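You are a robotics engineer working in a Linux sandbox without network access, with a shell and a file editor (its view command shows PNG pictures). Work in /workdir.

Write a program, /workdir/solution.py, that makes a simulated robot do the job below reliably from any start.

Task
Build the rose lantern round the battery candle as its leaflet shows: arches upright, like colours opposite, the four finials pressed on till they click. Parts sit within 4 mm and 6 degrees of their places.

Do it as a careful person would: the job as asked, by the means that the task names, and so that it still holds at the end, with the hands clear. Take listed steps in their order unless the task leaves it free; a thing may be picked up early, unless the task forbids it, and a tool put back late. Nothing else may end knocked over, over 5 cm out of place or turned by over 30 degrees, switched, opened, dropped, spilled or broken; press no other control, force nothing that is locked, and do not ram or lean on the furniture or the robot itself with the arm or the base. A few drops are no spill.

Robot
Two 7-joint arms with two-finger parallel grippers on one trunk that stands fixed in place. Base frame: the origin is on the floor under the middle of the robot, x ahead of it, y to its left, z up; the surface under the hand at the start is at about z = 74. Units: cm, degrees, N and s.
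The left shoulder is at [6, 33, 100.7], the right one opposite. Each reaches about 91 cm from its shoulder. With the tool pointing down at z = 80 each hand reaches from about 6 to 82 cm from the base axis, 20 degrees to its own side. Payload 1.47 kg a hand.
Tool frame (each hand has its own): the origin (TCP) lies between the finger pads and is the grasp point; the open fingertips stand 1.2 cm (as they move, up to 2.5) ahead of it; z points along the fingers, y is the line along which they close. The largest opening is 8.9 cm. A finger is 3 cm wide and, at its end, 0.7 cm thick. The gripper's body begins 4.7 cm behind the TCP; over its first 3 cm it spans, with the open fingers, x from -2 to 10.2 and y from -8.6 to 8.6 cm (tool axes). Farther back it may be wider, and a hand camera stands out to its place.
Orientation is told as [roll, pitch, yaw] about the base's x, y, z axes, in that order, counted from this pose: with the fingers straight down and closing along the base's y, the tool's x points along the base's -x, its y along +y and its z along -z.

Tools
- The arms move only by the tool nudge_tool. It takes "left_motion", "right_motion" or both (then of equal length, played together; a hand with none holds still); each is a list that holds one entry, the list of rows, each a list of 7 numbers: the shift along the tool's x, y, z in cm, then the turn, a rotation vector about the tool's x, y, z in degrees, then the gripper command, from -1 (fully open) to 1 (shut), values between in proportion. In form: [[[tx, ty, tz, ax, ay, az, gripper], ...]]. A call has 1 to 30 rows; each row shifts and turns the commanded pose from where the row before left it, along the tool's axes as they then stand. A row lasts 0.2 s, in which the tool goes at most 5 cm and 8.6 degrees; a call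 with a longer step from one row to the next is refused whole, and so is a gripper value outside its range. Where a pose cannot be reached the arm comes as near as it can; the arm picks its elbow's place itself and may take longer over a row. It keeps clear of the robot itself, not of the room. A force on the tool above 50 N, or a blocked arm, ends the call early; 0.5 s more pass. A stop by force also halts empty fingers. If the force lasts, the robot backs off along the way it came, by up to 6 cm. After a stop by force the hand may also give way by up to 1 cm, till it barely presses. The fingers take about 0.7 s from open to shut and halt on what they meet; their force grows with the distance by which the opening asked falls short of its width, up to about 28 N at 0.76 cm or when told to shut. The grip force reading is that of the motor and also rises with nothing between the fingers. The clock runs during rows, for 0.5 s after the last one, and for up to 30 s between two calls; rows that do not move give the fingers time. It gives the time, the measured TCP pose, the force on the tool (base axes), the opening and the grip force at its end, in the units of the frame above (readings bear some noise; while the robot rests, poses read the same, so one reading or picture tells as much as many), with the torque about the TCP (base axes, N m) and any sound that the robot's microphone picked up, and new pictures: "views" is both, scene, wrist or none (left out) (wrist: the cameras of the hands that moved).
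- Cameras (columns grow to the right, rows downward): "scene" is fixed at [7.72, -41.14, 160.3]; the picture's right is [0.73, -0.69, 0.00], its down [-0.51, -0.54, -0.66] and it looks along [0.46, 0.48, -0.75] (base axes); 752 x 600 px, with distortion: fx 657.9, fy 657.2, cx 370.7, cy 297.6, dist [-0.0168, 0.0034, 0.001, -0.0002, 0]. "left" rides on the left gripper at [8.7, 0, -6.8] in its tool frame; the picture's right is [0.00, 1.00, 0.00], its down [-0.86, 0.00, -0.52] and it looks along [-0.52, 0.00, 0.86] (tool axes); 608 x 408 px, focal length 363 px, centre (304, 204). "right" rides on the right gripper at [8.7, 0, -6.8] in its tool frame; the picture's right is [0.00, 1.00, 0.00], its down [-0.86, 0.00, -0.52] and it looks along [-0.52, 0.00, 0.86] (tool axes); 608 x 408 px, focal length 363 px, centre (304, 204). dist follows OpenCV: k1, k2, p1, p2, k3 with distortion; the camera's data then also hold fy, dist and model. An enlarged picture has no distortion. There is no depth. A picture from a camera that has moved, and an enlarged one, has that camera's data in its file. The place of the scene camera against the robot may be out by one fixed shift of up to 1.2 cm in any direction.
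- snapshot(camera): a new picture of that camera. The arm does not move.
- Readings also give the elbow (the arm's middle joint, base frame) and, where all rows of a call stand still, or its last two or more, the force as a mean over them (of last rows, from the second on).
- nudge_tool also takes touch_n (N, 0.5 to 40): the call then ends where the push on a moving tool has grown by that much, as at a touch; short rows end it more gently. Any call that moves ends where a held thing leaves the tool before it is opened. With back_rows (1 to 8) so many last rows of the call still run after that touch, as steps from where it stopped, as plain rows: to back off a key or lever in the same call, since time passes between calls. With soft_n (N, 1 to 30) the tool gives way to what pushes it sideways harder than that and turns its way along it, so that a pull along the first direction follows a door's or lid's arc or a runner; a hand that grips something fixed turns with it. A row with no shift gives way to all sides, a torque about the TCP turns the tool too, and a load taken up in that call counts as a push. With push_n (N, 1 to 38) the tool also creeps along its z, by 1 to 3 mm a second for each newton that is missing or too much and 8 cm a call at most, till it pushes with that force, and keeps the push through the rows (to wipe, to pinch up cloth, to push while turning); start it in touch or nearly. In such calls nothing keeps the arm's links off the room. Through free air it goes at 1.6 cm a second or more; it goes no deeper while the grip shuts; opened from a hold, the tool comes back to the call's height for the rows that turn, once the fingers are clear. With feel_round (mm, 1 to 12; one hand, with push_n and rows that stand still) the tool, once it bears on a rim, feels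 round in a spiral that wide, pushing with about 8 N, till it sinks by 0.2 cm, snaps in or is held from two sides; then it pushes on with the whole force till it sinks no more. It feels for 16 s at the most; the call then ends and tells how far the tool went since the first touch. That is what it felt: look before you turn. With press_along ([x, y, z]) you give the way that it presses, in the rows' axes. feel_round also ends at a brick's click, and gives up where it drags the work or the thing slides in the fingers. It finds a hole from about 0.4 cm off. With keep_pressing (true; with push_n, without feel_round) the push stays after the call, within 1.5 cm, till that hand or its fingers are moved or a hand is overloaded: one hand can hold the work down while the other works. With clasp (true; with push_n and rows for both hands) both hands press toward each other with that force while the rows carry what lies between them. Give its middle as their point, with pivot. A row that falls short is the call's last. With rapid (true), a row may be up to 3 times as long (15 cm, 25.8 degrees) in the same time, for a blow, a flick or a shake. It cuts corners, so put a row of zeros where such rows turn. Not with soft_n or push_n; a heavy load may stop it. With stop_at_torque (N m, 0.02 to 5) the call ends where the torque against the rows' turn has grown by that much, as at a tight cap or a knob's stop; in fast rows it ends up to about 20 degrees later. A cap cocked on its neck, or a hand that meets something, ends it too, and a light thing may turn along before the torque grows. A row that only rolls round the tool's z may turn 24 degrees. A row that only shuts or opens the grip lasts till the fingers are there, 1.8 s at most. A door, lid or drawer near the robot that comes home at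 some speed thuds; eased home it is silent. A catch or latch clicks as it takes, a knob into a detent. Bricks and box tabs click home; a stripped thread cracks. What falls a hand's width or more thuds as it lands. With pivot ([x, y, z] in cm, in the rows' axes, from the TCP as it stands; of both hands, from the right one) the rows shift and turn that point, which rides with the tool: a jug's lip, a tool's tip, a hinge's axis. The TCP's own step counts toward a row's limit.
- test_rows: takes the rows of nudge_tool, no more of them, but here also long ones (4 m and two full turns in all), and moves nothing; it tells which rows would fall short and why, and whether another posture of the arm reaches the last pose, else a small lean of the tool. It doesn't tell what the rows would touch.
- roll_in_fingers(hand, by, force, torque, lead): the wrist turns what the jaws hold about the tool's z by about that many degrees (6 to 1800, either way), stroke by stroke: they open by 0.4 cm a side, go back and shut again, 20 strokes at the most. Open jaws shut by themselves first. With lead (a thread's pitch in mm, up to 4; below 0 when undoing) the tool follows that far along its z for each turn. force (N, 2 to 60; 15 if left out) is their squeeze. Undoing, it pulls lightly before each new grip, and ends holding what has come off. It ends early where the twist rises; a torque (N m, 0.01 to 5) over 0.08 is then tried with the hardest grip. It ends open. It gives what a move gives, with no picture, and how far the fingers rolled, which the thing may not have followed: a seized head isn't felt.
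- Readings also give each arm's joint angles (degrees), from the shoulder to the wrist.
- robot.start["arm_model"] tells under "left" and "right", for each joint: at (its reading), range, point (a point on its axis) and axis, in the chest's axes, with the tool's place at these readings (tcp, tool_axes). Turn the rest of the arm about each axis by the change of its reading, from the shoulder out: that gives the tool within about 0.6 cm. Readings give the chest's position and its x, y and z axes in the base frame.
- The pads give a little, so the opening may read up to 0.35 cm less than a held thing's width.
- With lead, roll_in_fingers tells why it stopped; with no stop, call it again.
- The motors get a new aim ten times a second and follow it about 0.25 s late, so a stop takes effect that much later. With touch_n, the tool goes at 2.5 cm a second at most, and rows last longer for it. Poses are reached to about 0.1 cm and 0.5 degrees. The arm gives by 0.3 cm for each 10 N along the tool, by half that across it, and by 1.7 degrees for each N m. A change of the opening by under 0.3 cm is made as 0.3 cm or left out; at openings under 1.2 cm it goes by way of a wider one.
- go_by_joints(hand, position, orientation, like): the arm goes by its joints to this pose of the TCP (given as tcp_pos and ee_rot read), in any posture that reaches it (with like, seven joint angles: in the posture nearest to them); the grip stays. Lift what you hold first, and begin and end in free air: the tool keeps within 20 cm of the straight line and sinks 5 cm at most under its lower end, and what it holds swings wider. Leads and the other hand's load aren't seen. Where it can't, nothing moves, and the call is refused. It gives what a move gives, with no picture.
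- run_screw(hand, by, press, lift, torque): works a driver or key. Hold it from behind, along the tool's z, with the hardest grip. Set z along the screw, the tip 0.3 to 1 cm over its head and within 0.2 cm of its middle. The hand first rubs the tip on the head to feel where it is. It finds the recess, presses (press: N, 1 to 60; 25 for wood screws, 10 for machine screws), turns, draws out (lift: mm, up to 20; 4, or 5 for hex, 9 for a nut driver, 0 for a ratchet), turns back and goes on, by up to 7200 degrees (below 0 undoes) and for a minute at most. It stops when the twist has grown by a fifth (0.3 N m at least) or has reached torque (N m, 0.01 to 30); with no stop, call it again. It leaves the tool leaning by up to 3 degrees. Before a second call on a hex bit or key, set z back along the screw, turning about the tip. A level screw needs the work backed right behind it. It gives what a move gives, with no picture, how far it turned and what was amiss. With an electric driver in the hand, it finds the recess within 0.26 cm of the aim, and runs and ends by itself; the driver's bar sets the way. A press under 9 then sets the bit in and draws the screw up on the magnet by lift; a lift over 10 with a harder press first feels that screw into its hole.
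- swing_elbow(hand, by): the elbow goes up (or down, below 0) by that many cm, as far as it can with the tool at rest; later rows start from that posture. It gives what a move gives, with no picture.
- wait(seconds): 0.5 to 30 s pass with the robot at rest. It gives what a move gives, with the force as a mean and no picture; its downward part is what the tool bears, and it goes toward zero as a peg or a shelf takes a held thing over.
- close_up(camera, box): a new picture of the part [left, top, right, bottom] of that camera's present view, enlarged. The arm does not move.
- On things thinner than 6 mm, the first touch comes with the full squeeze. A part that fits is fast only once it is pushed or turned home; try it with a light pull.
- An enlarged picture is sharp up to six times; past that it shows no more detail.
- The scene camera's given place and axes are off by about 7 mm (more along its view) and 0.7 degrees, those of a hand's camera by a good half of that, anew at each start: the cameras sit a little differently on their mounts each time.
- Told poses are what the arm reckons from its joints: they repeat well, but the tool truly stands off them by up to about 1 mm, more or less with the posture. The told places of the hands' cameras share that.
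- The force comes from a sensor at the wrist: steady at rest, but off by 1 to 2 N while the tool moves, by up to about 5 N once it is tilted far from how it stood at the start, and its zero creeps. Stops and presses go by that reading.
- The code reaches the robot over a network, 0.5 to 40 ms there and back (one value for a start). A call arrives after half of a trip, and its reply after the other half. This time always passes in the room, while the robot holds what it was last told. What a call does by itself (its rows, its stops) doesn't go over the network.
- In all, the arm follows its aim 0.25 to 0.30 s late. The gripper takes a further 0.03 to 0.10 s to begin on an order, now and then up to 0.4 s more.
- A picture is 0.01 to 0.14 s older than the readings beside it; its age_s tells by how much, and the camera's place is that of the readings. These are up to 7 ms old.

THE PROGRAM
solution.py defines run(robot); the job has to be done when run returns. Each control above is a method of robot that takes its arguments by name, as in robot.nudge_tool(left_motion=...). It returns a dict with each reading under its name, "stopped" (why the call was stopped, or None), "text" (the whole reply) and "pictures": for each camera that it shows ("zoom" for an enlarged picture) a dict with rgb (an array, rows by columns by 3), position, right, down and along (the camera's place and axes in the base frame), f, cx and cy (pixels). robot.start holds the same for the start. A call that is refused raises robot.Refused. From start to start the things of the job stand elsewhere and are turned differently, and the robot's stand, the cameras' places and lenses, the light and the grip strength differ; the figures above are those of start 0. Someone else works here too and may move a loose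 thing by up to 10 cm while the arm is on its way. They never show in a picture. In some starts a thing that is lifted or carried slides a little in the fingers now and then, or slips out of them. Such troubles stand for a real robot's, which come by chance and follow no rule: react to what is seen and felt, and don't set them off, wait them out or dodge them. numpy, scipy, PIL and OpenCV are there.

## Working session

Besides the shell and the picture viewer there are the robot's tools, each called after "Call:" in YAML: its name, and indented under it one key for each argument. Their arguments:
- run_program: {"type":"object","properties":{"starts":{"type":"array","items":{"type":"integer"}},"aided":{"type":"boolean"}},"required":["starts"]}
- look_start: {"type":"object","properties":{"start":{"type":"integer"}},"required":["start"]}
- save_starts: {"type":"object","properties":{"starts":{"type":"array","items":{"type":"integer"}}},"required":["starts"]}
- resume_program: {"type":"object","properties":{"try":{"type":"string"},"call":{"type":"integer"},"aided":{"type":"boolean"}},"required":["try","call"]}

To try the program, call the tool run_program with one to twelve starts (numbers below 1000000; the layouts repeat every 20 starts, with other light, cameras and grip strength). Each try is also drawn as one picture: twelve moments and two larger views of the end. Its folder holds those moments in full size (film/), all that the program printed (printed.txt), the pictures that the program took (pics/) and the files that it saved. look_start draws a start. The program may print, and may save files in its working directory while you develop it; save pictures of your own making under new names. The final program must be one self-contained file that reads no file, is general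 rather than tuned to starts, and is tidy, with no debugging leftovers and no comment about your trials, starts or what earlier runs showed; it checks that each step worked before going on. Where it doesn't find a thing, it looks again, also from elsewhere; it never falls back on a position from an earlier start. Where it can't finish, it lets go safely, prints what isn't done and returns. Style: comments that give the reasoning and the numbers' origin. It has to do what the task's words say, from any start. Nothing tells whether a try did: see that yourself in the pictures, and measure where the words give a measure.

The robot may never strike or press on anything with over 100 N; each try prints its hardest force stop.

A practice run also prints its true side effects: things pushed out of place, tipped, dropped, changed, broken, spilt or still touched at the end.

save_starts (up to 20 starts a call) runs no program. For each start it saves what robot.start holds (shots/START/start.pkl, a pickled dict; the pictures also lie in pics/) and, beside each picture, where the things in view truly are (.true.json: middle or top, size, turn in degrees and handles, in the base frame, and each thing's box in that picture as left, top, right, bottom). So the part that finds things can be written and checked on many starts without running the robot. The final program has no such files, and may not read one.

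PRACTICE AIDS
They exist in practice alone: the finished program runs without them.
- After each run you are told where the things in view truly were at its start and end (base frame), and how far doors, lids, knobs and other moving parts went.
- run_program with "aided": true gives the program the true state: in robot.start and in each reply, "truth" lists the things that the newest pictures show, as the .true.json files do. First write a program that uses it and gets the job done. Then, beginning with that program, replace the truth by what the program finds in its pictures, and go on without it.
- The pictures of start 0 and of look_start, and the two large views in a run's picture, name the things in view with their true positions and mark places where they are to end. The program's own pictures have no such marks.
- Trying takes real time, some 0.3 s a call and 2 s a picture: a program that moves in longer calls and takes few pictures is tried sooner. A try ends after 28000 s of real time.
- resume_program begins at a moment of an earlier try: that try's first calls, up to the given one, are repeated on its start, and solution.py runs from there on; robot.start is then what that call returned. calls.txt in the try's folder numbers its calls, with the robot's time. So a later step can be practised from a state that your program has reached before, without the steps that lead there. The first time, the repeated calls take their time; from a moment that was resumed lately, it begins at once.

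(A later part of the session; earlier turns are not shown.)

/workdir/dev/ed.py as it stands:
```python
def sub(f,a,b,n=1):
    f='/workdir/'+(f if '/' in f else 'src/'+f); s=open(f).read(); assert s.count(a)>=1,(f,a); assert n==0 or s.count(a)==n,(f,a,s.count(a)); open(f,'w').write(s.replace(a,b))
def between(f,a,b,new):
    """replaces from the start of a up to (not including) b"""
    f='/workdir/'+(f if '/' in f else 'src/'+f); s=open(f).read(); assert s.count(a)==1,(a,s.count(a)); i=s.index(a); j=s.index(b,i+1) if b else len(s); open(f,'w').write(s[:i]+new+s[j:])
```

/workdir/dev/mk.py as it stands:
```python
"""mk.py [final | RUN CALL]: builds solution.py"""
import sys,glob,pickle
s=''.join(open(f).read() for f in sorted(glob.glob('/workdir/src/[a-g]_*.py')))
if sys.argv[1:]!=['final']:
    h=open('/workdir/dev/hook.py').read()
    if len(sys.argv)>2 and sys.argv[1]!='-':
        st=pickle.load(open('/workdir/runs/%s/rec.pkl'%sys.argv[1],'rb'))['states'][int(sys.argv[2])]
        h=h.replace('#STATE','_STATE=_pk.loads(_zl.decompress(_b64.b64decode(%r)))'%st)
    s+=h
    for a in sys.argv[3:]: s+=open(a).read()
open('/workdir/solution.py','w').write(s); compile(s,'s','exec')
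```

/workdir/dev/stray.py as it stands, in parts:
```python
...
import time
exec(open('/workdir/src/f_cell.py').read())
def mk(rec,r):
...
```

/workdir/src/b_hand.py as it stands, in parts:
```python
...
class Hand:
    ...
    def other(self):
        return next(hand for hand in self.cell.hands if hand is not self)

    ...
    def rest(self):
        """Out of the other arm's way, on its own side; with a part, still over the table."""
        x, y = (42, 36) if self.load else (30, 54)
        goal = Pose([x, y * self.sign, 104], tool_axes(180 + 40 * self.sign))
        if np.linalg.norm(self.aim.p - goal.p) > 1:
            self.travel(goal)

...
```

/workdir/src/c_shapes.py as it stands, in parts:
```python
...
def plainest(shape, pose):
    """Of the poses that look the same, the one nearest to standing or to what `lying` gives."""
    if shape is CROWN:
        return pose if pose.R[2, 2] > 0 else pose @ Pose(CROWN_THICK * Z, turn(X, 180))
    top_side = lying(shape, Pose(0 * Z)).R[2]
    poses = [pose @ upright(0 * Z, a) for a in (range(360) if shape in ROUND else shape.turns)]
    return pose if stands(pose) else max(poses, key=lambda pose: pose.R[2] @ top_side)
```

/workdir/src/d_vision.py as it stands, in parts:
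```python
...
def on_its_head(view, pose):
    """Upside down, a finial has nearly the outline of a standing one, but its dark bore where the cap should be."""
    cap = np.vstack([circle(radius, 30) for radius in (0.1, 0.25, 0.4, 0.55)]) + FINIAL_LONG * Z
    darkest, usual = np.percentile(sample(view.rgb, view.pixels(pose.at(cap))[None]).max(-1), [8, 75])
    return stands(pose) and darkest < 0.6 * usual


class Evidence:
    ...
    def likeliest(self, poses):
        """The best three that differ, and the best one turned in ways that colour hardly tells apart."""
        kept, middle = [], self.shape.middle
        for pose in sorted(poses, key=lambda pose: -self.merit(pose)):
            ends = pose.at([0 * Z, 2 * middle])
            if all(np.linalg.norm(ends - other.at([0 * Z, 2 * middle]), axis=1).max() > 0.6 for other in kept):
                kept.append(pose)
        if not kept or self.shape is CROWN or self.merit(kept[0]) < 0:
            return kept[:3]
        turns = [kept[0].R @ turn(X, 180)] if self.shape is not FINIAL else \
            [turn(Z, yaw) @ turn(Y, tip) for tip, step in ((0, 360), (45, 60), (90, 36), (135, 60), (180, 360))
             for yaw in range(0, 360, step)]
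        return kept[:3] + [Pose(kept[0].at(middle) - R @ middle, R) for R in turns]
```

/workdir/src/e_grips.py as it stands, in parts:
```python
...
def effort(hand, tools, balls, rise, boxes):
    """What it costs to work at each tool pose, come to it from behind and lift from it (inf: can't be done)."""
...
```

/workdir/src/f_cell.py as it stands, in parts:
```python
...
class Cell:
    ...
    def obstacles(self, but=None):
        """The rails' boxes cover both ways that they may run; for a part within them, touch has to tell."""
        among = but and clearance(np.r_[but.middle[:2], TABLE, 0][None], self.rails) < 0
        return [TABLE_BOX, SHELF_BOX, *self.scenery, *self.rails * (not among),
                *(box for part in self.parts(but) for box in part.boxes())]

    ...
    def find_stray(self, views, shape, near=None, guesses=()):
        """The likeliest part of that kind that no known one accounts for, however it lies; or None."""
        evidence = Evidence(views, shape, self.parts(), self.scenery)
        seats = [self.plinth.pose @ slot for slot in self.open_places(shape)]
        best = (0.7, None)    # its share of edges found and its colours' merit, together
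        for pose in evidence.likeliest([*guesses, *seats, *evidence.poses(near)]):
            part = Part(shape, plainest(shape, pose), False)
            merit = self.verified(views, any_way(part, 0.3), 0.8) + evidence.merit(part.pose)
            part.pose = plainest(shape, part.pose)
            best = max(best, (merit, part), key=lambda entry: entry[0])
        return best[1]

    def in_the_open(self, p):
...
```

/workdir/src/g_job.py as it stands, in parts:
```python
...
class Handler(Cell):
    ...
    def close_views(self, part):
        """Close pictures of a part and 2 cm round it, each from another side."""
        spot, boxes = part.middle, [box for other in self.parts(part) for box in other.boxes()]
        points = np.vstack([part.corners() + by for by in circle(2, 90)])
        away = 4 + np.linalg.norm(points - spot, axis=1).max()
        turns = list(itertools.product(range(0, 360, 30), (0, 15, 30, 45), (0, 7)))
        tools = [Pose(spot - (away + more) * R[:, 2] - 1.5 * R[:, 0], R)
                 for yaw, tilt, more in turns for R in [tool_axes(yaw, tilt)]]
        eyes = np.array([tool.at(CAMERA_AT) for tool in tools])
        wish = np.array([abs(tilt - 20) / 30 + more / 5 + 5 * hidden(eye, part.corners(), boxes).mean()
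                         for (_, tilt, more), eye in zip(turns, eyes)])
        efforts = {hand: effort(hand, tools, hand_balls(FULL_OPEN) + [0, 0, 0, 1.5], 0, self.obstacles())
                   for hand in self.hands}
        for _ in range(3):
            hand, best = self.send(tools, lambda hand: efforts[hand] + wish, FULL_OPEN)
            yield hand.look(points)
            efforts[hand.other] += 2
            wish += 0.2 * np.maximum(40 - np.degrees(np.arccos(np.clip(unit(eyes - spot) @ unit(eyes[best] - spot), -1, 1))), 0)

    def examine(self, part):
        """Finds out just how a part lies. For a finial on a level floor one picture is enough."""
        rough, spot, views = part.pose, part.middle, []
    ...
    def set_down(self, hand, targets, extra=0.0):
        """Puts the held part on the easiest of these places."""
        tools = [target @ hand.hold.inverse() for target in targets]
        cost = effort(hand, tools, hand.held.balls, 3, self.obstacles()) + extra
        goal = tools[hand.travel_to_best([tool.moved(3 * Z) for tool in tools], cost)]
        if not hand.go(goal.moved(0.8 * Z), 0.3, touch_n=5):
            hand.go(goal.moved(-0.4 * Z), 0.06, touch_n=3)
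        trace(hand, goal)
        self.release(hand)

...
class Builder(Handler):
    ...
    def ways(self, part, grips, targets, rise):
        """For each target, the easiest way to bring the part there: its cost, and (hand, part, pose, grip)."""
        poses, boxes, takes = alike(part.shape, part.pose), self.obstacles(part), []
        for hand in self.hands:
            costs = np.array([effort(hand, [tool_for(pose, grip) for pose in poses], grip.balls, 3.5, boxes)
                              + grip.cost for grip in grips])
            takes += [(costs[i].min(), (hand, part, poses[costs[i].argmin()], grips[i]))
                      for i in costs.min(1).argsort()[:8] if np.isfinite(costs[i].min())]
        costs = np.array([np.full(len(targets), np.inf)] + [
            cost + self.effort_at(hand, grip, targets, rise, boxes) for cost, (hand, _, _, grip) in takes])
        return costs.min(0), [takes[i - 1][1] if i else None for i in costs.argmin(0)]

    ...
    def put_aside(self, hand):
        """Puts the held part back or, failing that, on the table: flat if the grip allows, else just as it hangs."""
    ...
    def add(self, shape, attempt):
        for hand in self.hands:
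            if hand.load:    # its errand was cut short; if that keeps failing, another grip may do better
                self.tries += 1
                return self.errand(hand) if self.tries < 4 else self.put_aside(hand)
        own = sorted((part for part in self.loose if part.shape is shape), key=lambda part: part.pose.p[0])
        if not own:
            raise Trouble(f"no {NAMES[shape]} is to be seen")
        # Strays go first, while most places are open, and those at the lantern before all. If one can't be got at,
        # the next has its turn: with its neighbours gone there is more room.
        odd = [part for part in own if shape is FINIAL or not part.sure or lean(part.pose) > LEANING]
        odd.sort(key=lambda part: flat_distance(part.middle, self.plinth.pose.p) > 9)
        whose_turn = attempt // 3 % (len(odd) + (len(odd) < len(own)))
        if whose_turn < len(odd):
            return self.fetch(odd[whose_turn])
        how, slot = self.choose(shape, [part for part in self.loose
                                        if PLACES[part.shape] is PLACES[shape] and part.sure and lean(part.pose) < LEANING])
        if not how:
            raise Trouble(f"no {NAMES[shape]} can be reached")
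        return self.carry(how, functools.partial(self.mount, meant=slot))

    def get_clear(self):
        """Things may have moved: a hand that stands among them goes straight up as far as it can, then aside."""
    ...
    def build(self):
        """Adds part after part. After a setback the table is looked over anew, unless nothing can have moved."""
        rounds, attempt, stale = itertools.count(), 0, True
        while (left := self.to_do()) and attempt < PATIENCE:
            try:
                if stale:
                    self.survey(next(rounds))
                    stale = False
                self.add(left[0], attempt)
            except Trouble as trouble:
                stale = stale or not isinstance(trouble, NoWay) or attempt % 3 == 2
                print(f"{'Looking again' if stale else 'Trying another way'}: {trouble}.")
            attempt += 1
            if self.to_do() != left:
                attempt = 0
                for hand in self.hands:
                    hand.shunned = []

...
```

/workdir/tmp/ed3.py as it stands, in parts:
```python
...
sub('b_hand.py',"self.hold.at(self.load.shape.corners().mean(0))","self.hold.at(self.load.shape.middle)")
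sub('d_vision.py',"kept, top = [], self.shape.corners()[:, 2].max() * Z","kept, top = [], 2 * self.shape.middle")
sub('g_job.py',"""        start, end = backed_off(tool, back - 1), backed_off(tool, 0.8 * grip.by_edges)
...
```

View /workdir/tmp/a.png

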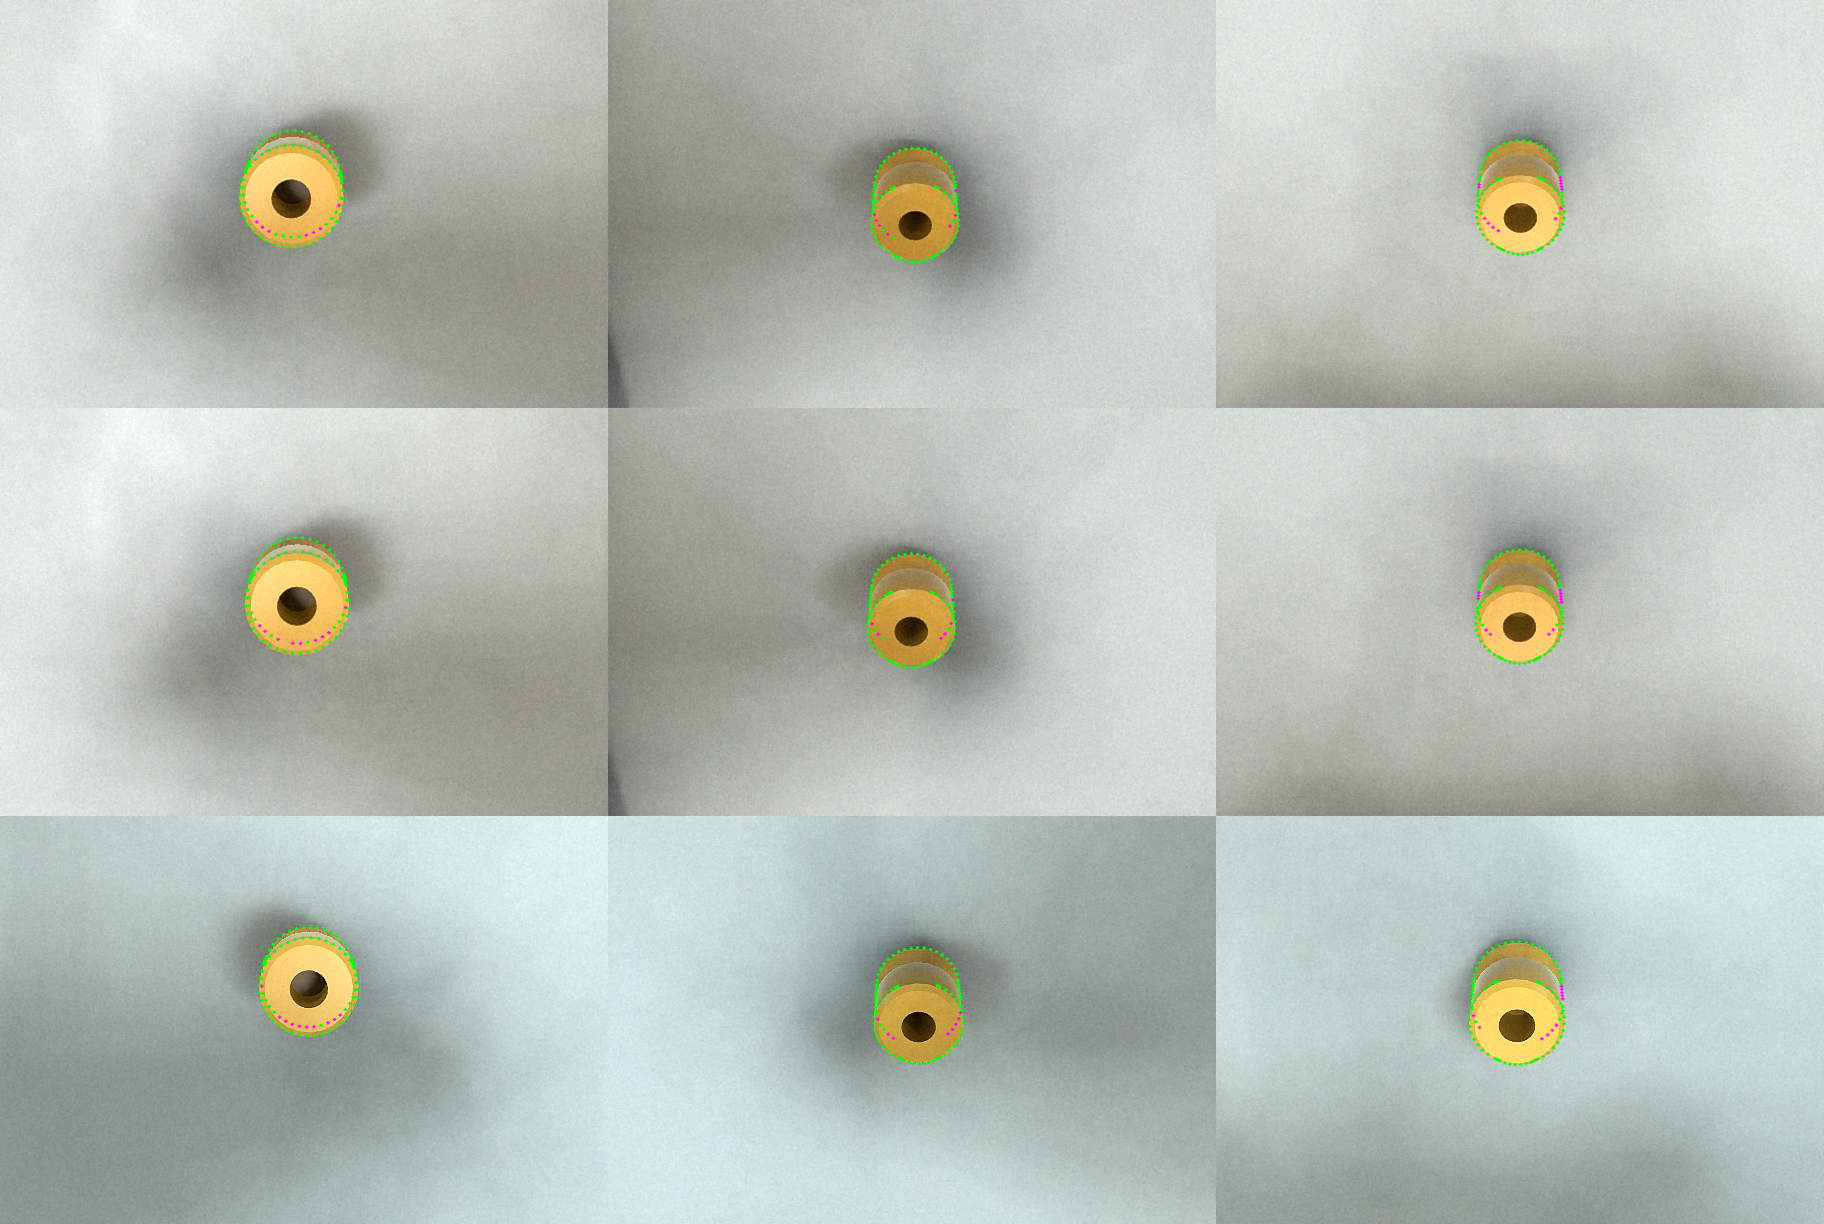

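```bash
cd /workdir && python - <<'E'
import sys; sys.path.insert(0,'dev')
from ed import *
sub('d_vision.py',"        kept, middle = [], self.shape.middle\n","        kept, middle = [], self.shape.spots[0][2].mean(0)\n")
sub('f_cell.py',"""            part.pose = plainest(shape, part.pose)
            best = max(""","""            part.pose = plainest(shape, part.pose)
            if shape is FINIAL:
                merit -= 0.5 * np.mean([on_its_head(view, part.pose) for view in views])
            best = max(""")
E
python dev/stray.py 036_start69 375 608 776 584 | cut -c1-100; python dev/stray.py 036_start63 | cut -c1-100;  python dev/stray.py 036_start9 | cut -c1-100; python dev/stray.py 034 | cut -c1-110; grep -h "stray" runs/034*/log.txt | cut -c1-70
```

```text
036_start69 375 finial close [48.4  7.8 75.3] L179 h-127 err [-0.08  0.13  0.06] tilt 180 88+43 87+4
036_start69 584 finial close [46.1  0.3 74.8] L89 h59 err [-0.1   0.14  0.05] tilt 90 56+53 97+62 62
036_start69 608 finial close [48.4  7.8 75.3] L179 h-163 err [-0.07  0.13  0.08] tilt 180 87+45 89+4
036_start69 776 finial close [46.1  0.2 75.3] L179 h95 err [-0.01  0.06  0.07] tilt 180 88+40 89+41 
036_start63 344 finial close [ 41.2 -19.2  75.3] L179 h-23 err [-0.1  -0.04  0.06] tilt 180 84+47 85
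036_start9 237 green panel close [ 69.3 -18.5  81.3] L0 h-127 err [ 0.07 -0.08  0.01] tilt 0 86+22 9
036_start9 409 finial close [ 64.7 -41.5  75.2] L89 h-19 err [ 0.06 -0.13  0.03] tilt 90 49+41 39+54
034_start44 184 red panel wide [55.9  1.2 75.5] L74 h23  95+82 95+82 40+8 84+64 10s
034_start44 191 red panel close [55.9  1.2 75.4] L74 h23  93+78 0+0 0+0 86+61 4s
034_start44 214 red panel close [38.1  9.8 74.1] L90 h59  93+78 33+17 25+10 85+61 4s
034_start44 245 red panel wide [51.6 14.9 75.9] L106 h155  94+81 49+-3 93+-9 84+63 10s
034_start44 252 red panel close [51.6 14.9 76. ] L106 h155  95+78 0+0 0+0 85+61 4s
034_start49 140 post wide [63.5 -4.8 74.7] L90 h-172  83+70 68+59 82+-2 65+44 9s
034_start49 148 post close [63.6 -4.8 74.8] L89 h-172  90+77 90+77 69+64 77+55 4s
034_start49 398 finial close [ 64.6 -41.4  75.2] L89 h-19  49+40 39+54 51+54 38+55 50+43 35+18 47+45 54+50 47+
034_start50 50 candle wide [ 74.8 -34.3  76.2] L22 h138  47+37 33+35 34+32 59+10 6s
034_start50 57 candle close [ 74.7 -34.2  76.2] L0 h138  94+58 95+58 0+0 94+8 3s
   [184] stray red panel red?(55.9,1.2,75.5|L74 h23) 95+82 95+82 40+8 
   [191] stray red panel red?(55.9,1.2,75.4|L74 h23) 93+78 0+0 0+0 86+
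   [214] stray red panel red?(38.1,9.8,74.1|L90 h59) 93+78 33+17 25+10
   [245] stray red panel red?(51.6,14.9,75.9|L106 h155) 94+81 49+-4 93
   [252] stray red panel red?(51.6,14.9,76.0|L106 h155) 95+78 0+0 0+0 
   [140] stray post post?(63.5,-4.8,74.7|L90 h-172) 83+70 68+59 82+-2 
   [148] stray post post?(63.6,-4.8,74.8|L89 h-172) 90+77 90+77 69+64 
   [398] stray finial finial?(64.6,-41.4,75.2|L89 h-19) 49+40 47+54 45
   [50] stray candle candle?(74.8,-34.3,76.2|L22 h138) 47+37 40+37 34+
   [57] stray candle candle?(74.7,-34.2,76.2|29) 94+58 95+58 0+0 46+16
```

```bash
cd /workdir && sed -n 60,230p src/a_base.py; cat src/b_hand.py
```

```text
def from_rotvec(radians):
    return Rotation.from_rotvec(radians).as_matrix()


def to_rotvec(R):
    return Rotation.from_matrix(R).as_rotvec()


def angle_of(R):
    return np.degrees(np.linalg.norm(to_rotvec(R), axis=-1))


def heading(v):
    return np.degrees(np.arctan2(v[..., 1], v[..., 0]))


def wrap(degrees, period=360.0):
    return (degrees + period / 2) % period - period / 2


def flat_distance(a, b):
    return np.linalg.norm((np.asarray(a) - b)[..., :2], axis=-1)


class Pose:
    """A place p and axes R (as columns)."""

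    def __init__(self, p, R=np.eye(3)):
        self.p, self.R = np.array(p, float), R

    def __matmul__(self, other):
        return Pose(self.at(other.p), self.R @ other.R)

    def at(self, points):
        return np.asarray(points, float) @ self.R.T + self.p

    def inverse(self):
        return Pose(-self.p @ self.R, self.R.T)

    def moved(self, shift):
        return Pose(self.p + shift, self.R)

    def at_height(self, z):
        return Pose([self.p[0], self.p[1], z], self.R)

    @property
    def yaw(self):
        return heading(self.R[:, 1]) - 90


DOWN = np.diag([-1.0, 1.0, -1.0])    # the tool's axes at roll = pitch = yaw = 0


def tool_axes(yaw, tilt=0.0):
    """Fingers down; a positive tilt raises the camera's side. At yaw 180 the camera is on the far side."""
    return turn(Z, yaw) @ turn(Y, tilt) @ DOWN


def upright(p, yaw=0.0):
    return Pose(p, turn(Z, yaw))


def finger_tip(opening):
    """How far the tips stand ahead of the TCP: they swing on 4.2 cm links, from 1.2 (open) to 2.5."""
    return np.sqrt(4.2 ** 2 - (opening / 2 - 1.39) ** 2) - 1.67


def hand_balls(opening):
    """The hand as balls (x, y, z, radius) in the tool frame, measured from the other hand's camera."""
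    tip, half = finger_tip(opening), opening / 2
    balls = [(0, 0, -6.9, 2.2), (0, 0, -14, 3.9), (0, 0, -17, 4.2), (0, 0, -21, 4.5), (0, 0, -25, 4.5),
             (9.4, 0, -8, 1.9), (7, 0, -10, 0.8), (5, 0, -11.3, 0.8)]
    for s in (-1, 1):
        balls += [(x, s * (half + 0.35), tip - back, 0.35)
                  for x in (-1.2, -0.4, 0.4, 1.2) for back in (0.4, 1.4, 2.5, 3.6)]
        balls += [(0, s * (half + 0.7), tip - back, 0.65) for back in (1.5, 2.5, 3.5)]
        balls += [(x, s * (half + 0.7), tip - 4.7, 1.0) for x in (-0.5, 0.5)]
        balls += [(0, s * (half + 2.2), tip - 6, 0.9), (0, s * (0.9 * half + 3.9), tip - 6.9, 0.9),
                  (0, s * 2.7, -6.9, 2.2), (0, s * 2, -10, 2.9),
                  (-4.7, s * 0.8, -9.4, 1.2), (-4.7, s * 0.8, -11.4, 1.2)]
    return np.array(balls)


def hand_boxes(opening, with_camera):
    """The hand as boxes (pose, half sizes) in the tool frame, for what it hides."""
    tip, half = finger_tip(opening), opening / 2
    boxes = [((0, 0, -17.4), (4.3, 5, 12.6))] + [((8.5, 0, -9), (3, 2.5, 3))] * with_camera
    for s in (-1, 1):
        boxes += [((0, s * (half + 0.47), tip - 2.55), (1.68, 0.47, 2.65)),
                  ((0, s * (half + 0.9), tip - 3.6), (1.0, 0.7, 2.6)),
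                  ((0, s * (half + 2.4), tip - 6.4), (1.5, 2.8, 1.9))]
    return [(Pose(middle), np.array(size)) for middle, size in boxes]


def clearance(balls, boxes):
    """Least gap between balls [..., n, 4] and boxes (pose, half sizes), for each leading index."""
    gap = np.full(balls.shape[:-1], 50.0)
    for pose, half in boxes:
        out = np.abs((balls[..., :3] - pose.p) @ pose.R) - half
        gap = np.minimum(gap, np.linalg.norm(np.maximum(out, 0), axis=-1) + np.minimum(out.max(-1), 0))
    return (gap - balls[..., 3]).min(-1)


def carried(balls, poses):
    """Balls of the tool frame at each of these tool poses."""
    p, R = np.array([t.p for t in poses]), np.array([t.R for t in poses])
    centres = balls[:, :3] @ R.transpose(0, 2, 1) + p[:, None]
    return np.concatenate([centres, np.broadcast_to(balls[:, 3:], centres.shape[:2] + (1,))], -1)


class Linkage:
    """One arm's kinematics, for many postures at once (angles in radians)."""

    def __init__(self, start, side):
        model, chest = start["arm_model"][side], Pose(start["chest position"], np.array(start["chest axes"]).T)
        self.rest, self.limits = np.radians(model["at"]), np.radians(np.add(model["range"], [5, -5]))
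        self.limits[3, 0] = np.radians(32)    # the arm is at its longest with the elbow at 24 degrees
        self.points, self.axes = chest.at(model["point"]), unit(np.array(model["axis"]) @ chest.R.T)
        self.tool = chest @ Pose(model["tcp"], np.array(model["tool_axes"]).T)
        self.shoulder = self.points[0]
        self.sense = np.sign(self.axes[0, 2])    # the left arm's upright joints count the other way round

    def forward(self, q):
        R, shift, points, axes = np.tile(np.eye(3), (len(q), 1, 1)), np.zeros((len(q), 3)), [], []
        for point, axis, change in zip(self.points, self.axes, (q - self.rest).T[..., None, None]):
            points.append(R @ point + shift)
            axes.append(R @ axis)
            K = np.cross(np.eye(3), axis)
            R = R @ (np.eye(3) + np.sin(change) * K + (1 - np.cos(change)) * (K @ K))
            shift = points[-1] - R @ point
        return R @ self.tool.p + shift, R @ self.tool.R, np.stack(points, 1), np.stack(axes, 1)

    def solve(self, poses):
        """Elbow-up postures for these tool poses, and how much each strains the arm (inf: out of reach)."""
        p, R = np.array([t.p for t in poses]), np.array([t.R for t in poses])
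        bearing = heading(p - 15 * R[:, :, 2] - self.shoulder)
        q = np.tile([0.0, 15, 0, 95, 0, 70, 0], (len(p), 1))
        q[:, 0] = self.sense * bearing
        q[:, 6] = -self.sense * wrap(heading(R[:, :, 1]) + 90 - bearing)
        q = np.radians(q)
        for step in range(24):    # damped least squares; the spare freedom keeps elbow and forearm untwisted
            at, axes_now, points, axes = self.forward(q)
            miss = np.hstack([(p - at) / 30, to_rotvec(R @ axes_now.transpose(0, 2, 1))])
            Jt = np.concatenate([np.cross(axes, at[:, None] - points) / 30, axes], 2)
            wish = -q * [0, 0, 0.3, 0, 0.15, 0, 0] * (step < 18)
            rest = miss[..., None] - Jt.transpose(0, 2, 1) @ wish[..., None]
            change = wish + (Jt @ np.linalg.solve(Jt.transpose(0, 2, 1) @ Jt + 1e-3 * np.eye(6), rest))[..., 0]
            change *= 0.4 / np.maximum(np.abs(change).max(1, keepdims=True), 0.4)
            q = np.clip(q + change, *self.limits.T)
        a = np.degrees(q)
        # A stretched or folded elbow, a straight or far twisted wrist: there the arm follows rows badly.
        strain = (np.maximum(55 - a[:, 3], 0) / 20) ** 2 + (np.maximum(a[:, 3] - 145, 0) / 10) ** 2 \
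            + (np.maximum(22 - a[:, 5], 0) / 15) ** 2 + (np.maximum(np.abs(a[:, 6]) - 135, 0) / 20) ** 2 \
            + (np.maximum(np.abs(a[:, 2]) - 20, 0) / 30) ** 2
        return q, np.where(np.linalg.norm(miss, axis=1) < 0.004, strain, np.inf)

    def balls(self, q):
        """Upper arm and forearm as balls of the links' radius."""
        points = self.forward(q)[2]
        chain = [points[:, a] + (points[:, b] - points[:, a]) * u
                 for a, b, n in ((1, 3, 4), (3, 4, 6), (4, 6, 2)) for u in np.arange(1, n + 1) / n]
        return np.concatenate([np.stack(chain, 1), np.full((len(q), len(chain), 1), 5.5)], -1)


def between(a, b, step):
    """Poses on the straight way from a (left out) to b, at most step cm and 6 degrees apart."""
    swing = to_rotvec(a.R.T @ b.R)
    n = int(max(np.linalg.norm(b.p - a.p) / step, np.degrees(np.linalg.norm(swing)) / 6)) + 1
    return [Pose(a.p + (b.p - a.p) * u, a.R @ from_rotvec(swing * u)) for u in np.arange(1, n + 1) / n]


# ---------------------------------------------------------------- the hands

def goes_straight(a, b):
    """Over longer ways and turns, rows would let the elbow and wrist drift into awkward postures."""
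    return np.linalg.norm(b.p - a.p) < 31 and angle_of(a.R.T @ b.R) < 14


class Hand:
    """One arm with its gripper and camera."""

    def __init__(self, cell, side):
        self.cell, self.robot, self.side = cell, cell.robot, side
        self.sign = 1 if side == "left" else -1
        self.arm = Linkage(self.robot.start, side)
        self.aim = self.pose            # rows count from the commanded pose, which no reading tells
        self.asked = FULL_OPEN
        self.mount = np.zeros(6)        # how the camera sits off its told place and axes
        self.calibrated = False
        self.shunned = []               # (pose, radius): where the hand had no way to, or failed
        self.balance = np.ones(3)       # gains that undo the camera's colour cast
        self.load, self.hold, self.held = None, None, None    # the held part, its pose in the tool frame, its grip

    def reading(self, name):
        return np.array(self.cell.reply[f"{self.side}_{name}"], float)

    @property
    def pose(self):
        return Pose(self.reading("tcp_pos"),
                    Rotation.from_euler("xyz", self.reading("ee_rot"), degrees=True).as_matrix() @ DOWN)

    @property
    def opening(self):
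        return float(self.reading("gripper_width"))

    @property
    def joints(self):
        return np.radians(self.reading("joint angles"))

    @property
    def other(self):
        return next(hand for hand in self.cell.hands if hand is not self)

    def rows(self, poses):
        steps = [a.inverse() @ b for a, b in zip([self.aim] + poses, poses)]
        grip = float(np.clip(1 - 2 * self.asked / FULL_OPEN, -1, 1))
        return {f"{self.side}_motion": [[[*map(float, s.p), *map(float, np.degrees(to_rotvec(s.R))), grip]
                                         for s in steps]]}

    def follow(self, poses, **options):
        """Runs through the poses; true if a touch ended it."""
        for i in range(0, len(poses), 30):
            part = poses[i:i + 30]
            reply = self.cell.note(self.robot.nudge_tool(**self.rows(part), **options))
            if self.arrive(reply, part[-1], "touch_n" in options):
                return True
        return False

    def arrive(self, reply, goal, may_touch=False):
        """Takes stock after a move: is the part still there, and did the hand get where it should?"""
        now, stopped = self.pose, reply["stopped"]
        short = np.linalg.norm(now.p - goal.p) > 0.7 or angle_of(now.R.T @ goal.R) > 2.5
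        # Poses are met to about 0.3 mm; leaning the belief toward the reading wears off any fixed offset.
        self.aim = now if stopped or short else \
            Pose(goal.p + 0.4 * (now.p - goal.p), goal.R @ from_rotvec(0.4 * to_rotvec(goal.R.T @ now.R)))
        if self.load and (self.opening < 0.4 * self.held.width or "left the" in (stopped or "")):
            part, self.load = self.load, None
            raise Dropped(f"the {part.name} slipped out of the fingers")
        if stopped and not may_touch:
            raise Trouble(f"the {self.side} hand was stopped ({stopped})")
        if short and not stopped:
            raise NoWay(f"the {self.side} hand doesn't reach so far")
        return bool(stopped)

    def go(self, goal, step=2.0, **options):
        return self.follow(between(self.aim, goal, step), **options)

    def shift(self, by, step=2.0, **options):
        return self.go(self.aim.moved(by), step, **options)

    def bear(self, poses):
        """Runs through poses that lie inside the work. The arm is a spring of about 10 N a cm, so it falls short."""
        reply = self.cell.note(self.robot.nudge_tool(**self.rows(poses)))
        self.aim = self.pose if reply["stopped"] else poses[-1]
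        return reply

    def press(self):
        """Presses straight down from a touch, 4 N harder in each step till it clicks, and eases off again."""
        start, idle, clicks = self.aim, self.reading("ft_force"), self.cell.clicks
        for _ in range(11):
            # Under load the arm also bends sideways, enough to tip the lantern: each step takes that back.
            goal = self.aim.moved(np.r_[0.8 * (start.p - self.pose.p)[:2], -0.4])
            stopped = self.bear(between(self.aim, goal, 0.15) + [goal])["stopped"]
            trace(self, start)
            # A push fit takes 30 N at the most; sinking by more than the bore's depth means the fingers slide.
            spent = (self.reading("ft_force") - idle)[2] > 34 or self.pose.p[2] < start.p[2] - 1.1
            if self.cell.clicks > clicks or stopped or spent:
                break
        self.bear(between(self.aim, start.at_height(self.pose.p[2]), 0.4))

    def grip(self, opening):
        if abs(opening - self.asked) > 0.05:
            self.asked = opening
            self.cell.note(self.robot.nudge_tool(**self.rows([self.aim])))

    def balls(self, opening=None):
        """The hand and what it holds."""
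        balls = hand_balls(self.opening if opening is None else opening)
        return np.vstack([balls, self.load.shape.balls_at(self.hold)]) if self.load else balls

    def whole_arm(self):
        return np.vstack([self.arm.balls(self.joints[None])[0], carried(self.balls()[::2], [self.pose])[0],
                          [[*(self.arm.shoulder - down * Z), 8] for down in range(0, 40, 8)]])    # its pedestal

    def gap_to_other(self, poses, q):
        mine = np.concatenate([self.arm.balls(q), carried(self.balls()[::2], poses)], 1)
        theirs = self.other.whole_arm()
        gaps = np.linalg.norm(mine[:, :, None, :3] - theirs[:, :3], axis=-1) - mine[:, :, None, 3] - theirs[:, 3]
        return gaps.min((1, 2))

    def is_free(self, a, b, boxes, air, margin_at):
        """Whether the hand can go from one (pose, posture) to the other."""
        if goes_straight(a[0], b[0]):
            poses = between(a[0], b[0], 1.0)
            if (clearance(carried(self.balls(), poses), boxes) < margin_at(np.array([t.p for t in poses]))).any():
                return False
            poses = poses[::-4][::-1]
            q, strain = self.arm.solve(poses)
            if not np.isfinite(strain).all():
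                return False
        else:    # the joints turn evenly; that way is only roughly known, so it needs the full air from end to end
            u = np.linspace(0, 1, int(np.abs(b[1] - a[1]) @ [70, 70, 50, 50, 30, 30, 10] / 2) + 3)[:, None]
            q = a[1] + u * (b[1] - a[1])
            p, R = self.arm.forward(q)[:2]
            way, poses = unit(b[0].p - a[0].p), [Pose(*pose) for pose in zip(p, R)]
            aside = np.linalg.norm(p - p[0] - np.outer((p - p[0]) @ way, way), axis=1)
            if aside.max() > 14 or p[:, 2].min() < min(p[0, 2], p[-1, 2]) - 3.5:    # the robot refuses 20 and 5
                return False
            if clearance(carried(self.balls(), poses), boxes).min() < air:
                return False
            poses, q = poses[::2], q[::2]
        gap = self.gap_to_other([a[0], *poses], np.vstack([a[1], q]))
        return clearance(self.arm.balls(q), boxes).min() > 1 and gap.min() > min(gap[0] - 0.5, 4)

    def risk(self, a, b):
        """How much of a leg carries the part over the lantern's opening, which fingers can't get anything out of."""
        if not self.load or self.load.shape in (CANDLE, CROWN):
            return 0.0
        middle = self.hold.at(self.load.shape.middle)
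        way = self.cell.plinth.pose.inverse().at(np.linspace(a.at(middle), b.at(middle), 30))
        return 0.12 * flat_distance(way[0], way[-1]) * np.maximum(6.5 - np.abs(way[:, :2]).max(1), 0).mean()

    def route(self, goal, air, refused):
        """The plainest free chain of (pose, posture) to the goal: straight there, or by way of higher, nearer poses."""
        boxes, now = self.cell.obstacles(), self.aim
        ends = clearance(carried(self.balls(), [now, goal]), boxes)

        def margin_at(p):
            """So much air all round; less only near an end that has less."""
            away = np.linalg.norm(p[:, None] - [now.p, goal.p], axis=2)
            return np.minimum((ends - 0.2 + air / 20 * np.maximum(away - 4, 0)).min(1), 0.7 * air)

        def ways_out(pose):
            inward, aside = unit(np.r_[(self.arm.shoulder - pose.p)[:2], 0]), unit(np.cross(pose.R[:, 1], Z))
            outs = [pose.moved(up * Z + near * inward) for up, near in
                    ((4, 0), (8, 0), (14, 0), (20, 0), (26, 0), (5, 8), (14, 8), (20, 10), (14, 18), (24, 18))]
            outs += [pose.moved(4 * Z + by * aside) for by in (-11, 11)] + [backed_off(pose, by) for by in (6, 12)]
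            return [out for out in outs if out.p[2] < 114]

        middle = [Pose([x, y * self.sign, 107], tool_axes(180 + yaw * self.sign, 10))
                  for x, y, yaw in ((40, 18, 0), (50, 18, 0), (45, 0, -30), (42, 35, 10))]
        round_about = [goal.moved(by + 2 * Z) for by in circle(10, 45)] if self.load else []
        poses = [now, goal, *ways_out(goal), *ways_out(now), *middle, *round_about]
        q, strain = self.arm.solve(poses)
        q[0], strain[0] = self.joints, 0
        stops, roomy = list(zip(poses, q)), clearance(carried(self.balls(), poses), boxes) > air
        # Dijkstra's search; a leg is only checked when its turn comes.
        queue, done = [(0.0, [0])], set()
        while queue and np.isfinite(strain[1]):
            cost, chain = heapq.heappop(queue)
            i = chain[-1]
            if i in done or i and (any(np.allclose([poses[k].p for k in chain[-2:]], leg, atol=1) for leg in refused)
                                   or not self.is_free(stops[chain[-2]], stops[i], boxes, air, margin_at)):
                continue
            if i == 1:
                return [stops[k] for k in chain[1:]]
            done.add(i)
            for k in set(np.flatnonzero(np.isfinite(strain))) - done:
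                if roomy[i] and roomy[k] or goes_straight(poses[i], poses[k]):
                    more = 0.5 + 0.2 * strain[k] + np.linalg.norm(q[k] - q[i]) + self.risk(poses[i], poses[k])
                    heapq.heappush(queue, (cost + more, chain + [k]))
        return []

    def travel(self, goal):
        """Near things the hand goes straight; far and round it goes by its joints, into the posture that was planned."""
        refused = []
        while len(refused) < 5 and (chain := self.route(goal, 4, refused) or self.route(goal, 2, refused)):
            for last, (pose, q) in zip([self.aim] + [pose for pose, _ in chain], chain):
                try:
                    if goes_straight(last, pose):
                        self.go(pose, 2.5)
                    else:
                        self.arrive(self.cell.note(self.robot.go_by_joints(
                            hand=self.side, position=pose.p.tolist(), like=np.degrees(q).tolist(),
                            orientation=Rotation.from_matrix(pose.R @ DOWN).as_euler("xyz", degrees=True).tolist())), pose)
                except (self.robot.Refused, NoWay):
                    refused.append([last.p, pose.p])
                    break
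            else:
                return
        self.shunned.append((goal, 16))
        raise NoWay(f"the {self.side} hand has no free way")

    def travel_to_best(self, tools, costs):
        """Goes to the cheapest of these poses that there is a way to, and gives its index."""
        for i in np.argsort(costs)[:8]:
            if np.isfinite(costs[i]):
                with contextlib.suppress(NoWay):
                    self.travel(tools[i])
                    return i
        raise NoWay(f"the {self.side} hand has no free way")

    def rest(self):
        """Out of the other arm's way, on its own side; with a part, still over the table."""
        x, y = (42, 36) if self.load else (30, 54)
        goal = Pose([x, y * self.sign, 104], tool_axes(180 + 40 * self.sign))
        if np.linalg.norm(self.aim.p - goal.p) > 1:
            self.travel(goal)

    def look(self, points=None, most=5.0):
        """A picture, enlarged round these points as far as they all fit in."""
        tool = self.pose
        if points is None:
            return View(self.robot.snapshot(camera=self.side)["pictures"][self.side], self, self.cell.hands)
        seen = (tool @ Pose(CAMERA_AT, CAMERA_AXES)).inverse().at(points)
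        uv = np.clip(FOCAL * seen[:, :2] / np.maximum(seen[:, 2:], 1), -HALF_PICTURE, HALF_PICTURE)
        share = np.clip(((np.ptp(uv, axis=0) / 2 + 14) / HALF_PICTURE).max(), 1 / most, 1)    # 14 px: mount's error
        if share > 0.92:
            return self.look()
        middle = HALF_PICTURE + np.clip((uv.min(0) + uv.max(0)) / 2, (share - 1) * HALF_PICTURE,
                                        (1 - share) * HALF_PICTURE)
        box = np.r_[middle - share * HALF_PICTURE, middle + share * HALF_PICTURE].round().astype(int).tolist()
        return View(self.robot.close_up(camera=self.side, box=box)["pictures"]["zoom"], self, self.cell.hands)
```

```bash
cd /workdir && cat src/e_grips.py; awk 'length>120{print FILENAME": "FNR": "length}' src/[a-g]_*.py | wc -l; awk 'length>125{print FILENAME": "FNR": "length}' src/[a-g]_*.py
```

```text
# ---------------------------------------------------------------- grips

def wary_balls(opening):
    """Only the fingers may come really close to things."""
    balls = hand_balls(opening)
    balls[:, 3] += 0.6 * (balls[:, 2] < -3.5)
    return balls


SHUT_HAND = wary_balls(0)


class Grip:
    """A way to hold a part: the tool's pose in the part's frame, the width held, and how unwelcome it is."""

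    def __init__(self, pose, width, spare, cost):
        self.pose, self.width, self.cost = pose, width, cost
        self.opening = width + 2 * spare
        self.balls = wary_balls(self.opening)
        # Fingers on a panel's edges would meet the pins, so the panel slides the last of the way down its grooves.
        self.by_edges = width == PANEL_WIDE
        self.short = 4.6 * self.by_edges


def high_grip(at, tilt, width, cost):
    """The middle of the pads, 0.8 cm ahead of the TCP, on a point. Tilting buys reach and costs view."""
    R = tool_axes(0, tilt)
    return Grip(Pose(at - 0.8 * R[:, 2], R), width, 0.8, cost + (tilt / 32) ** 2)


def low_grip(at, tilt, width, yaw=0, frame=Pose(0 * Z), spare=0.8, cost=None):
    """The pads' lowest edge or corner on a point. A pad is 3.2 cm wide, its corners are rounded by 0.45."""
    R = tool_axes(yaw, tilt)
    corner = np.array([-1.15 if tilt >= 0 else 1.15, 0, finger_tip(width + 2 * spare) - 0.45])
    aside = turn(Z, yaw) @ X * -corner[0] * max(1 - abs(tilt) / 42, 0)    # a pad that lies flat is centred
    return Grip(frame @ Pose(at + 0.45 * Z + aside - R @ corner, R), width, spare, (tilt / 32) ** 2 if cost is None else cost)


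def make_grips():
    """Grips for standing parts, for raising lying ones, and for carrying those to where they can be raised."""
    standing = {
        # Above the recess's rim or, next to the tray's wall, above that.
        CANDLE: [low_grip(z * Z, tilt, CANDLE_WIDE, cost=z + (tilt / 32) ** 2) for tilt in (0, 20, 35) for z in (0.7, 1.1)],
        # A deep grip leaves the part more room to slide in; a shallow one keeps the hand off its neighbours.
        POST: [high_grip((POST_SHOULDER - deep) * Z, tilt, POST_WIDE, 2.5 - deep)
               for tilt in (0, 15, 27, 36) for deep in (2.5, 1.5)],
        # A tilted hand holds a panel toward its camera's side, to stay off the post behind it.
        RED: [high_grip(np.array([-tilt / 45, 0, PANEL_HIGH - deep]), tilt, PANEL_THICK, 2 - deep)
              for tilt in (0, 18, 30, 40) for deep in (2, 0.7)],
        CROWN: [low_grip(np.array([0, s * (6 - CROWN_BAR / 2), 0.05]), tilt, CROWN_BAR)
                for tilt in (0, 15, 30) for s in (-1, 1)],
        FINIAL: [low_grip(0.55 * Z, tilt, FINIAL_WIDE) for tilt in (0, 16, 30, 42)]}

    def on_side(shape, along, up, tilt, yaw=0, spare=0.8, cost=None, across=0):
        """Measured from the ground under the lying part's middle."""
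        width = PANEL_WIDE if shape in PANELS else FINIAL_LONG if yaw % 180 else shape.grip
        return low_grip(np.array([along, across, up]), tilt, width, yaw, lying(shape, Pose(0 * Z)).inverse(), spare, cost)

    # The hand leans over the part's top end and swings through a right angle. The flatter it starts, the steeper it ends.
    swings = ((60, 0, 0), (45, 0, 0.5), (30, 0, 2), (-35, 180, 2))
    raising = {CANDLE: [on_side(CANDLE, 0, 0.3, 60, cost=0)],
               POST: [on_side(POST, along, 0.3, tilt, yaw, cost=cost + abs(along - 3.2) / 3)
                      for tilt, yaw, cost in swings for along in (3.2, 1)],
               RED: [on_side(RED, 3.6, 0, tilt, yaw, 0.44, cost) for tilt, yaw, cost in swings],
               CROWN: [],
               FINIAL: [on_side(FINIAL, 0.25, 0.15, 60, cost=0)]}
    carrying = {CANDLE: [on_side(CANDLE, -0.9, 0.5, tilt, yaw) for tilt in (0, 25, 42) for yaw in (0, 180)],
                POST: [on_side(POST, along, 0.3, tilt, yaw, cost=(tilt / 32) ** 2 + abs(along) / 3)
                       for along in (-0.5, -4.5, 3.5) for tilt in (0, 25, 45) for yaw in (0, 180)],
                RED: [on_side(RED, along, 0, tilt, yaw, 0.44)
                      for along in (0, -3.3, 3.3) for tilt in (15, 30, 45) for yaw in (0, 180)],
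                CROWN: [],
                # By its sides or its ends. Near the tray's wall the fingers open less and stand aside.
                FINIAL: [on_side(FINIAL, x, 0.3, tilt, yaw, spare,
                                 (tilt / 32) ** 2 + (yaw % 180) / 45 + abs(aside) - 2 * spare + 1.6, y)
                         for yaw in (0, 90, 180, 270) for spare in (0.8, 0.45)
                         for tilt, aside in ((0, 0), (0, -0.9), (0, 0.9), (22, 0), (42, 0))
                         for x, y, _ in [aside * turn(Z, yaw)[:, 0]]]}
    carrying[FINIAL].append(on_side(FINIAL, -0.25, 0.15, 60, 180, cost=3))    # it can also come to rest on its head
    return [{**grips, GREEN: grips[RED]} for grips in (standing, raising, carrying)]


STANDING_GRIPS, RAISING_GRIPS, CARRYING_GRIPS = make_grips()


def tool_for(pose, grip):
    """The hand stays level for a part that only leans in its slot: each pad may push it 0.35 cm toward upright."""
    tool, level = pose @ grip.pose, upright(pose.p, pose.yaw) @ grip.pose
    off = tool.p - level.p
    return level.moved(unit(off) * max(np.linalg.norm(off) - 0.35, 0)) if lean(pose) < LEANING else tool


def backed_off(tool, by):
    return tool @ Pose(-by * Z)


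def effort(hand, tools, balls, rise, boxes):
    """What it costs to work at each tool pose, come to it from behind and lift from it (inf: can't be done)."""
    poses = [(tool, backed_off(tool, 4.5), tool.moved(rise * Z)) for tool in tools]
    gap = clearance(carried(balls, [pose for three in poses for pose in three]), boxes).reshape(-1, 3).min(1)
    cost, fitting = np.full(len(tools), np.inf), np.flatnonzero(gap > 0.1)
    if len(fitting):
        q, strain = hand.arm.solve([pose for i in fitting for pose in poses[i]])
        pedestal = (Pose(hand.other.arm.shoulder), np.array([13, 13, 30]))    # with the margin that the robot keeps
        gap = np.minimum(gap[fitting], clearance(hand.arm.balls(q), [*boxes, pedestal]).reshape(-1, 3).min(1) - 1)
        cost[fitting] = (strain + (q[:, 6] / 2.5) ** 2).reshape(-1, 3).max(1) \
            + np.where(gap > 0.1, 0.5 / np.maximum(gap, 0.1), np.inf)
    for i in fitting:
        # A wrist far over on the other side gets in the other arm's way.
        cost[i] += (max(-hand.sign * backed_off(tools[i], 20).p[1], 0) / 18) ** 2
        cost[i] += 5 * sum(np.linalg.norm(tools[i].p - bad.p) < within and angle_of(tools[i].R.T @ bad.R) < 12
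                           for bad, within in hand.shunned)
    return cost
31
src/e_grips.py: 38: 126
src/f_cell.py: 126: 126
src/g_job.py: 39: 128
src/g_job.py: 419: 127
```

```bash
cd /workdir && python - <<'E'
import sys; sys.path.insert(0,'dev')
from ed import *
g='g_job.py'
sub(g,'''        cost = effort(hand, tools, hand.held.balls, 3, self.obstacles()) + extra
''','''        cost = effort(hand, tools, hand.held.balls, 3, self.obstacles()) + extra
        hand.other.rest()
''')
sub(g,"if self.tries < 4 else","if self.tries < 3 else")
sub(g,'''            except Trouble as trouble:
                stale = stale''','''            except (Trouble, self.robot.Refused, ValueError) as trouble:    # ValueError: a picture with nothing to fit
                stale = stale''')
sub(g,'''        for hand in self.hands:
            with contextlib.suppress(Trouble):
                if hand.load:
                    self.put_aside(hand)
        with contextlib.suppress(Trouble):
            self.get_clear()
''','''        for _ in range(3):
            with contextlib.suppress(Trouble, self.robot.Refused):
                for hand in self.hands:
                    if hand.load:
                        self.put_aside(hand)
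                self.get_clear()
                break
''')
s=open('dev/mk.py').read()
s=s.replace("open('/workdir/solution.py'","else:\n    import re; s=re.sub(r'(?m)^ *trace\\(.*\\)\\n','',s)\nopen('/workdir/solution.py'")
open('dev/mk.py','w').write(s)
E
awk 'length>120{print FILENAME":"FNR":"$0}' src/[a-g]_*.py | cut -c5-
```

```text
b_hand.py:196:        """Near things the hand goes straight; far and round it goes by its joints, into the posture that was planned."""
b_hand.py:206:                            orientation=Rotation.from_matrix(pose.R @ DOWN).as_euler("xyz", degrees=True).tolist())), pose)
d_vision.py:102:    return Freedom([part], [play] * 3, swing * [1, 1, 0.01 if part.shape in ROUND else 1], Pose(part.middle, part.pose.R))
d_vision.py:167:    """Moves the parts till their edges lie on those in the pictures; gives the share of edges found, by part and freedom.
d_vision.py:207:        so_far = np.concatenate([f.moved for f in freedoms] + [v.slack for v in views] + [views[0].hand.mount * calibrate])
d_vision.py:457:        """Likely poses: many random ones through spots of its colour, each climbing on its own while the worst drop out."""
e_grips.py:38:    return Grip(frame @ Pose(at + 0.45 * Z + aside - R @ corner, R), width, spare, (tilt / 32) ** 2 if cost is None else cost)
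e_grips.py:45:        CANDLE: [low_grip(z * Z, tilt, CANDLE_WIDE, cost=z + (tilt / 32) ** 2) for tilt in (0, 20, 35) for z in (0.7, 1.1)],
e_grips.py:59:        return low_grip(np.array([along, across, up]), tilt, width, yaw, lying(shape, Pose(0 * Z)).inverse(), spare, cost)
e_grips.py:61:    # The hand leans over the part's top end and swings through a right angle. The flatter it starts, the steeper it ends.
f_cell.py:55:        boxes = self.floors + self.rails + [box for part in self.lantern() for box in part.boxes() if box[1].min() > 0.35]
f_cell.py:78:        """The exact standing or lying pose on a known floor that the part's pose amounts to; None if it is propped up."""
f_cell.py:88:        """The freedom of a part at rest. On a floor it can only slide and turn; a panel leans by 2 degrees in its slot."""
f_cell.py:117:        """Pictures from each empty hand, 40 cm over the table. Later rounds look from other places, and at the near edge."""
f_cell.py:126:            for x, y, yaw, tilt in ((51, 3, -25, 33), (58, 25, 0, 40), (46, 29, 0, 27), (41, 12, -15, 25))[:3 + (round_ > 0)]:
f_cell.py:137:        """Finds how the camera sits on its mount: only the right answer shows the plinth in one place from all sides."""
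f_cell.py:148:            cost = effort(hand, tools, hand.balls() + [0, 0, 0, 1.5], 0, self.obstacles()) + [c / 10 for c, _ in choices]
f_cell.py:174:        best = sorted(views, key=lambda v: flat_distance(v.camera.p, corners.mean(0)) / 60 - v.shows(corners).mean())[:3]
f_cell.py:189:                parts = [Part(PLINTH, turned)] + [Part(part.shape, turned @ slot) for part, slot in self.mounted.items()]
f_cell.py:228:            if part.shape is CROWN and self.floor_at(part.pose.p) > TABLE and abs(part.pose.p[2] - TABLE - RAIL_TOP) < 0.4:
f_cell.py:229:                self.rails = [(part.pose.at_height(TABLE), np.array([*half, RAIL_TOP])) for half in ((3.3, 6.4), (6.4, 3.3))]
f_cell.py:234:        self.loose += [Part(FINIAL, upright(np.r_[p[:2], self.floor_at(p)]), False) for p in spots[:self.missing(FINIAL)]]
g_job.py:39:            wish += 0.2 * np.maximum(40 - np.degrees(np.arccos(np.clip(unit(eyes - spot) @ unit(eyes[best] - spot), -1, 1))), 0)
g_job.py:67:        """Looks once more from just short of the part, takes it and lifts it clear (of the rack's 1.4 cm slots, too)."""
g_job.py:186:        From the hand's own camera a slide along the line of sight doesn't show; where that matters, the other one watches.
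g_job.py:212:            # Fits are finer than the arm moves. A part that sits up on a chamfer is led round under 4 N till it slips in.
g_job.py:260:        options = [(Pose(spot + (0.5 + tilt / 40) * Z - finger_tip(0) * R[:, 2], R), way, cost + tilt / 15 + yaw % 90 / 90)
g_job.py:338:        return [shape for shape, count in KIT.items() for _ in range(count - sum(p.shape is shape for p in self.mounted))]
g_job.py:420:            later = np.min([self.effort_at(hand, grip, laid, 5, boxes) + self.effort_at(hand, grip, targets, rise, boxes).min()
g_job.py:424:                costs, how, errand = carrying + later, carry_how, functools.partial(self.set_down, targets=laid, extra=later)
g_job.py:464:                                        if PLACES[part.shape] is PLACES[shape] and part.sure and lean(part.pose) < LEANING])
```

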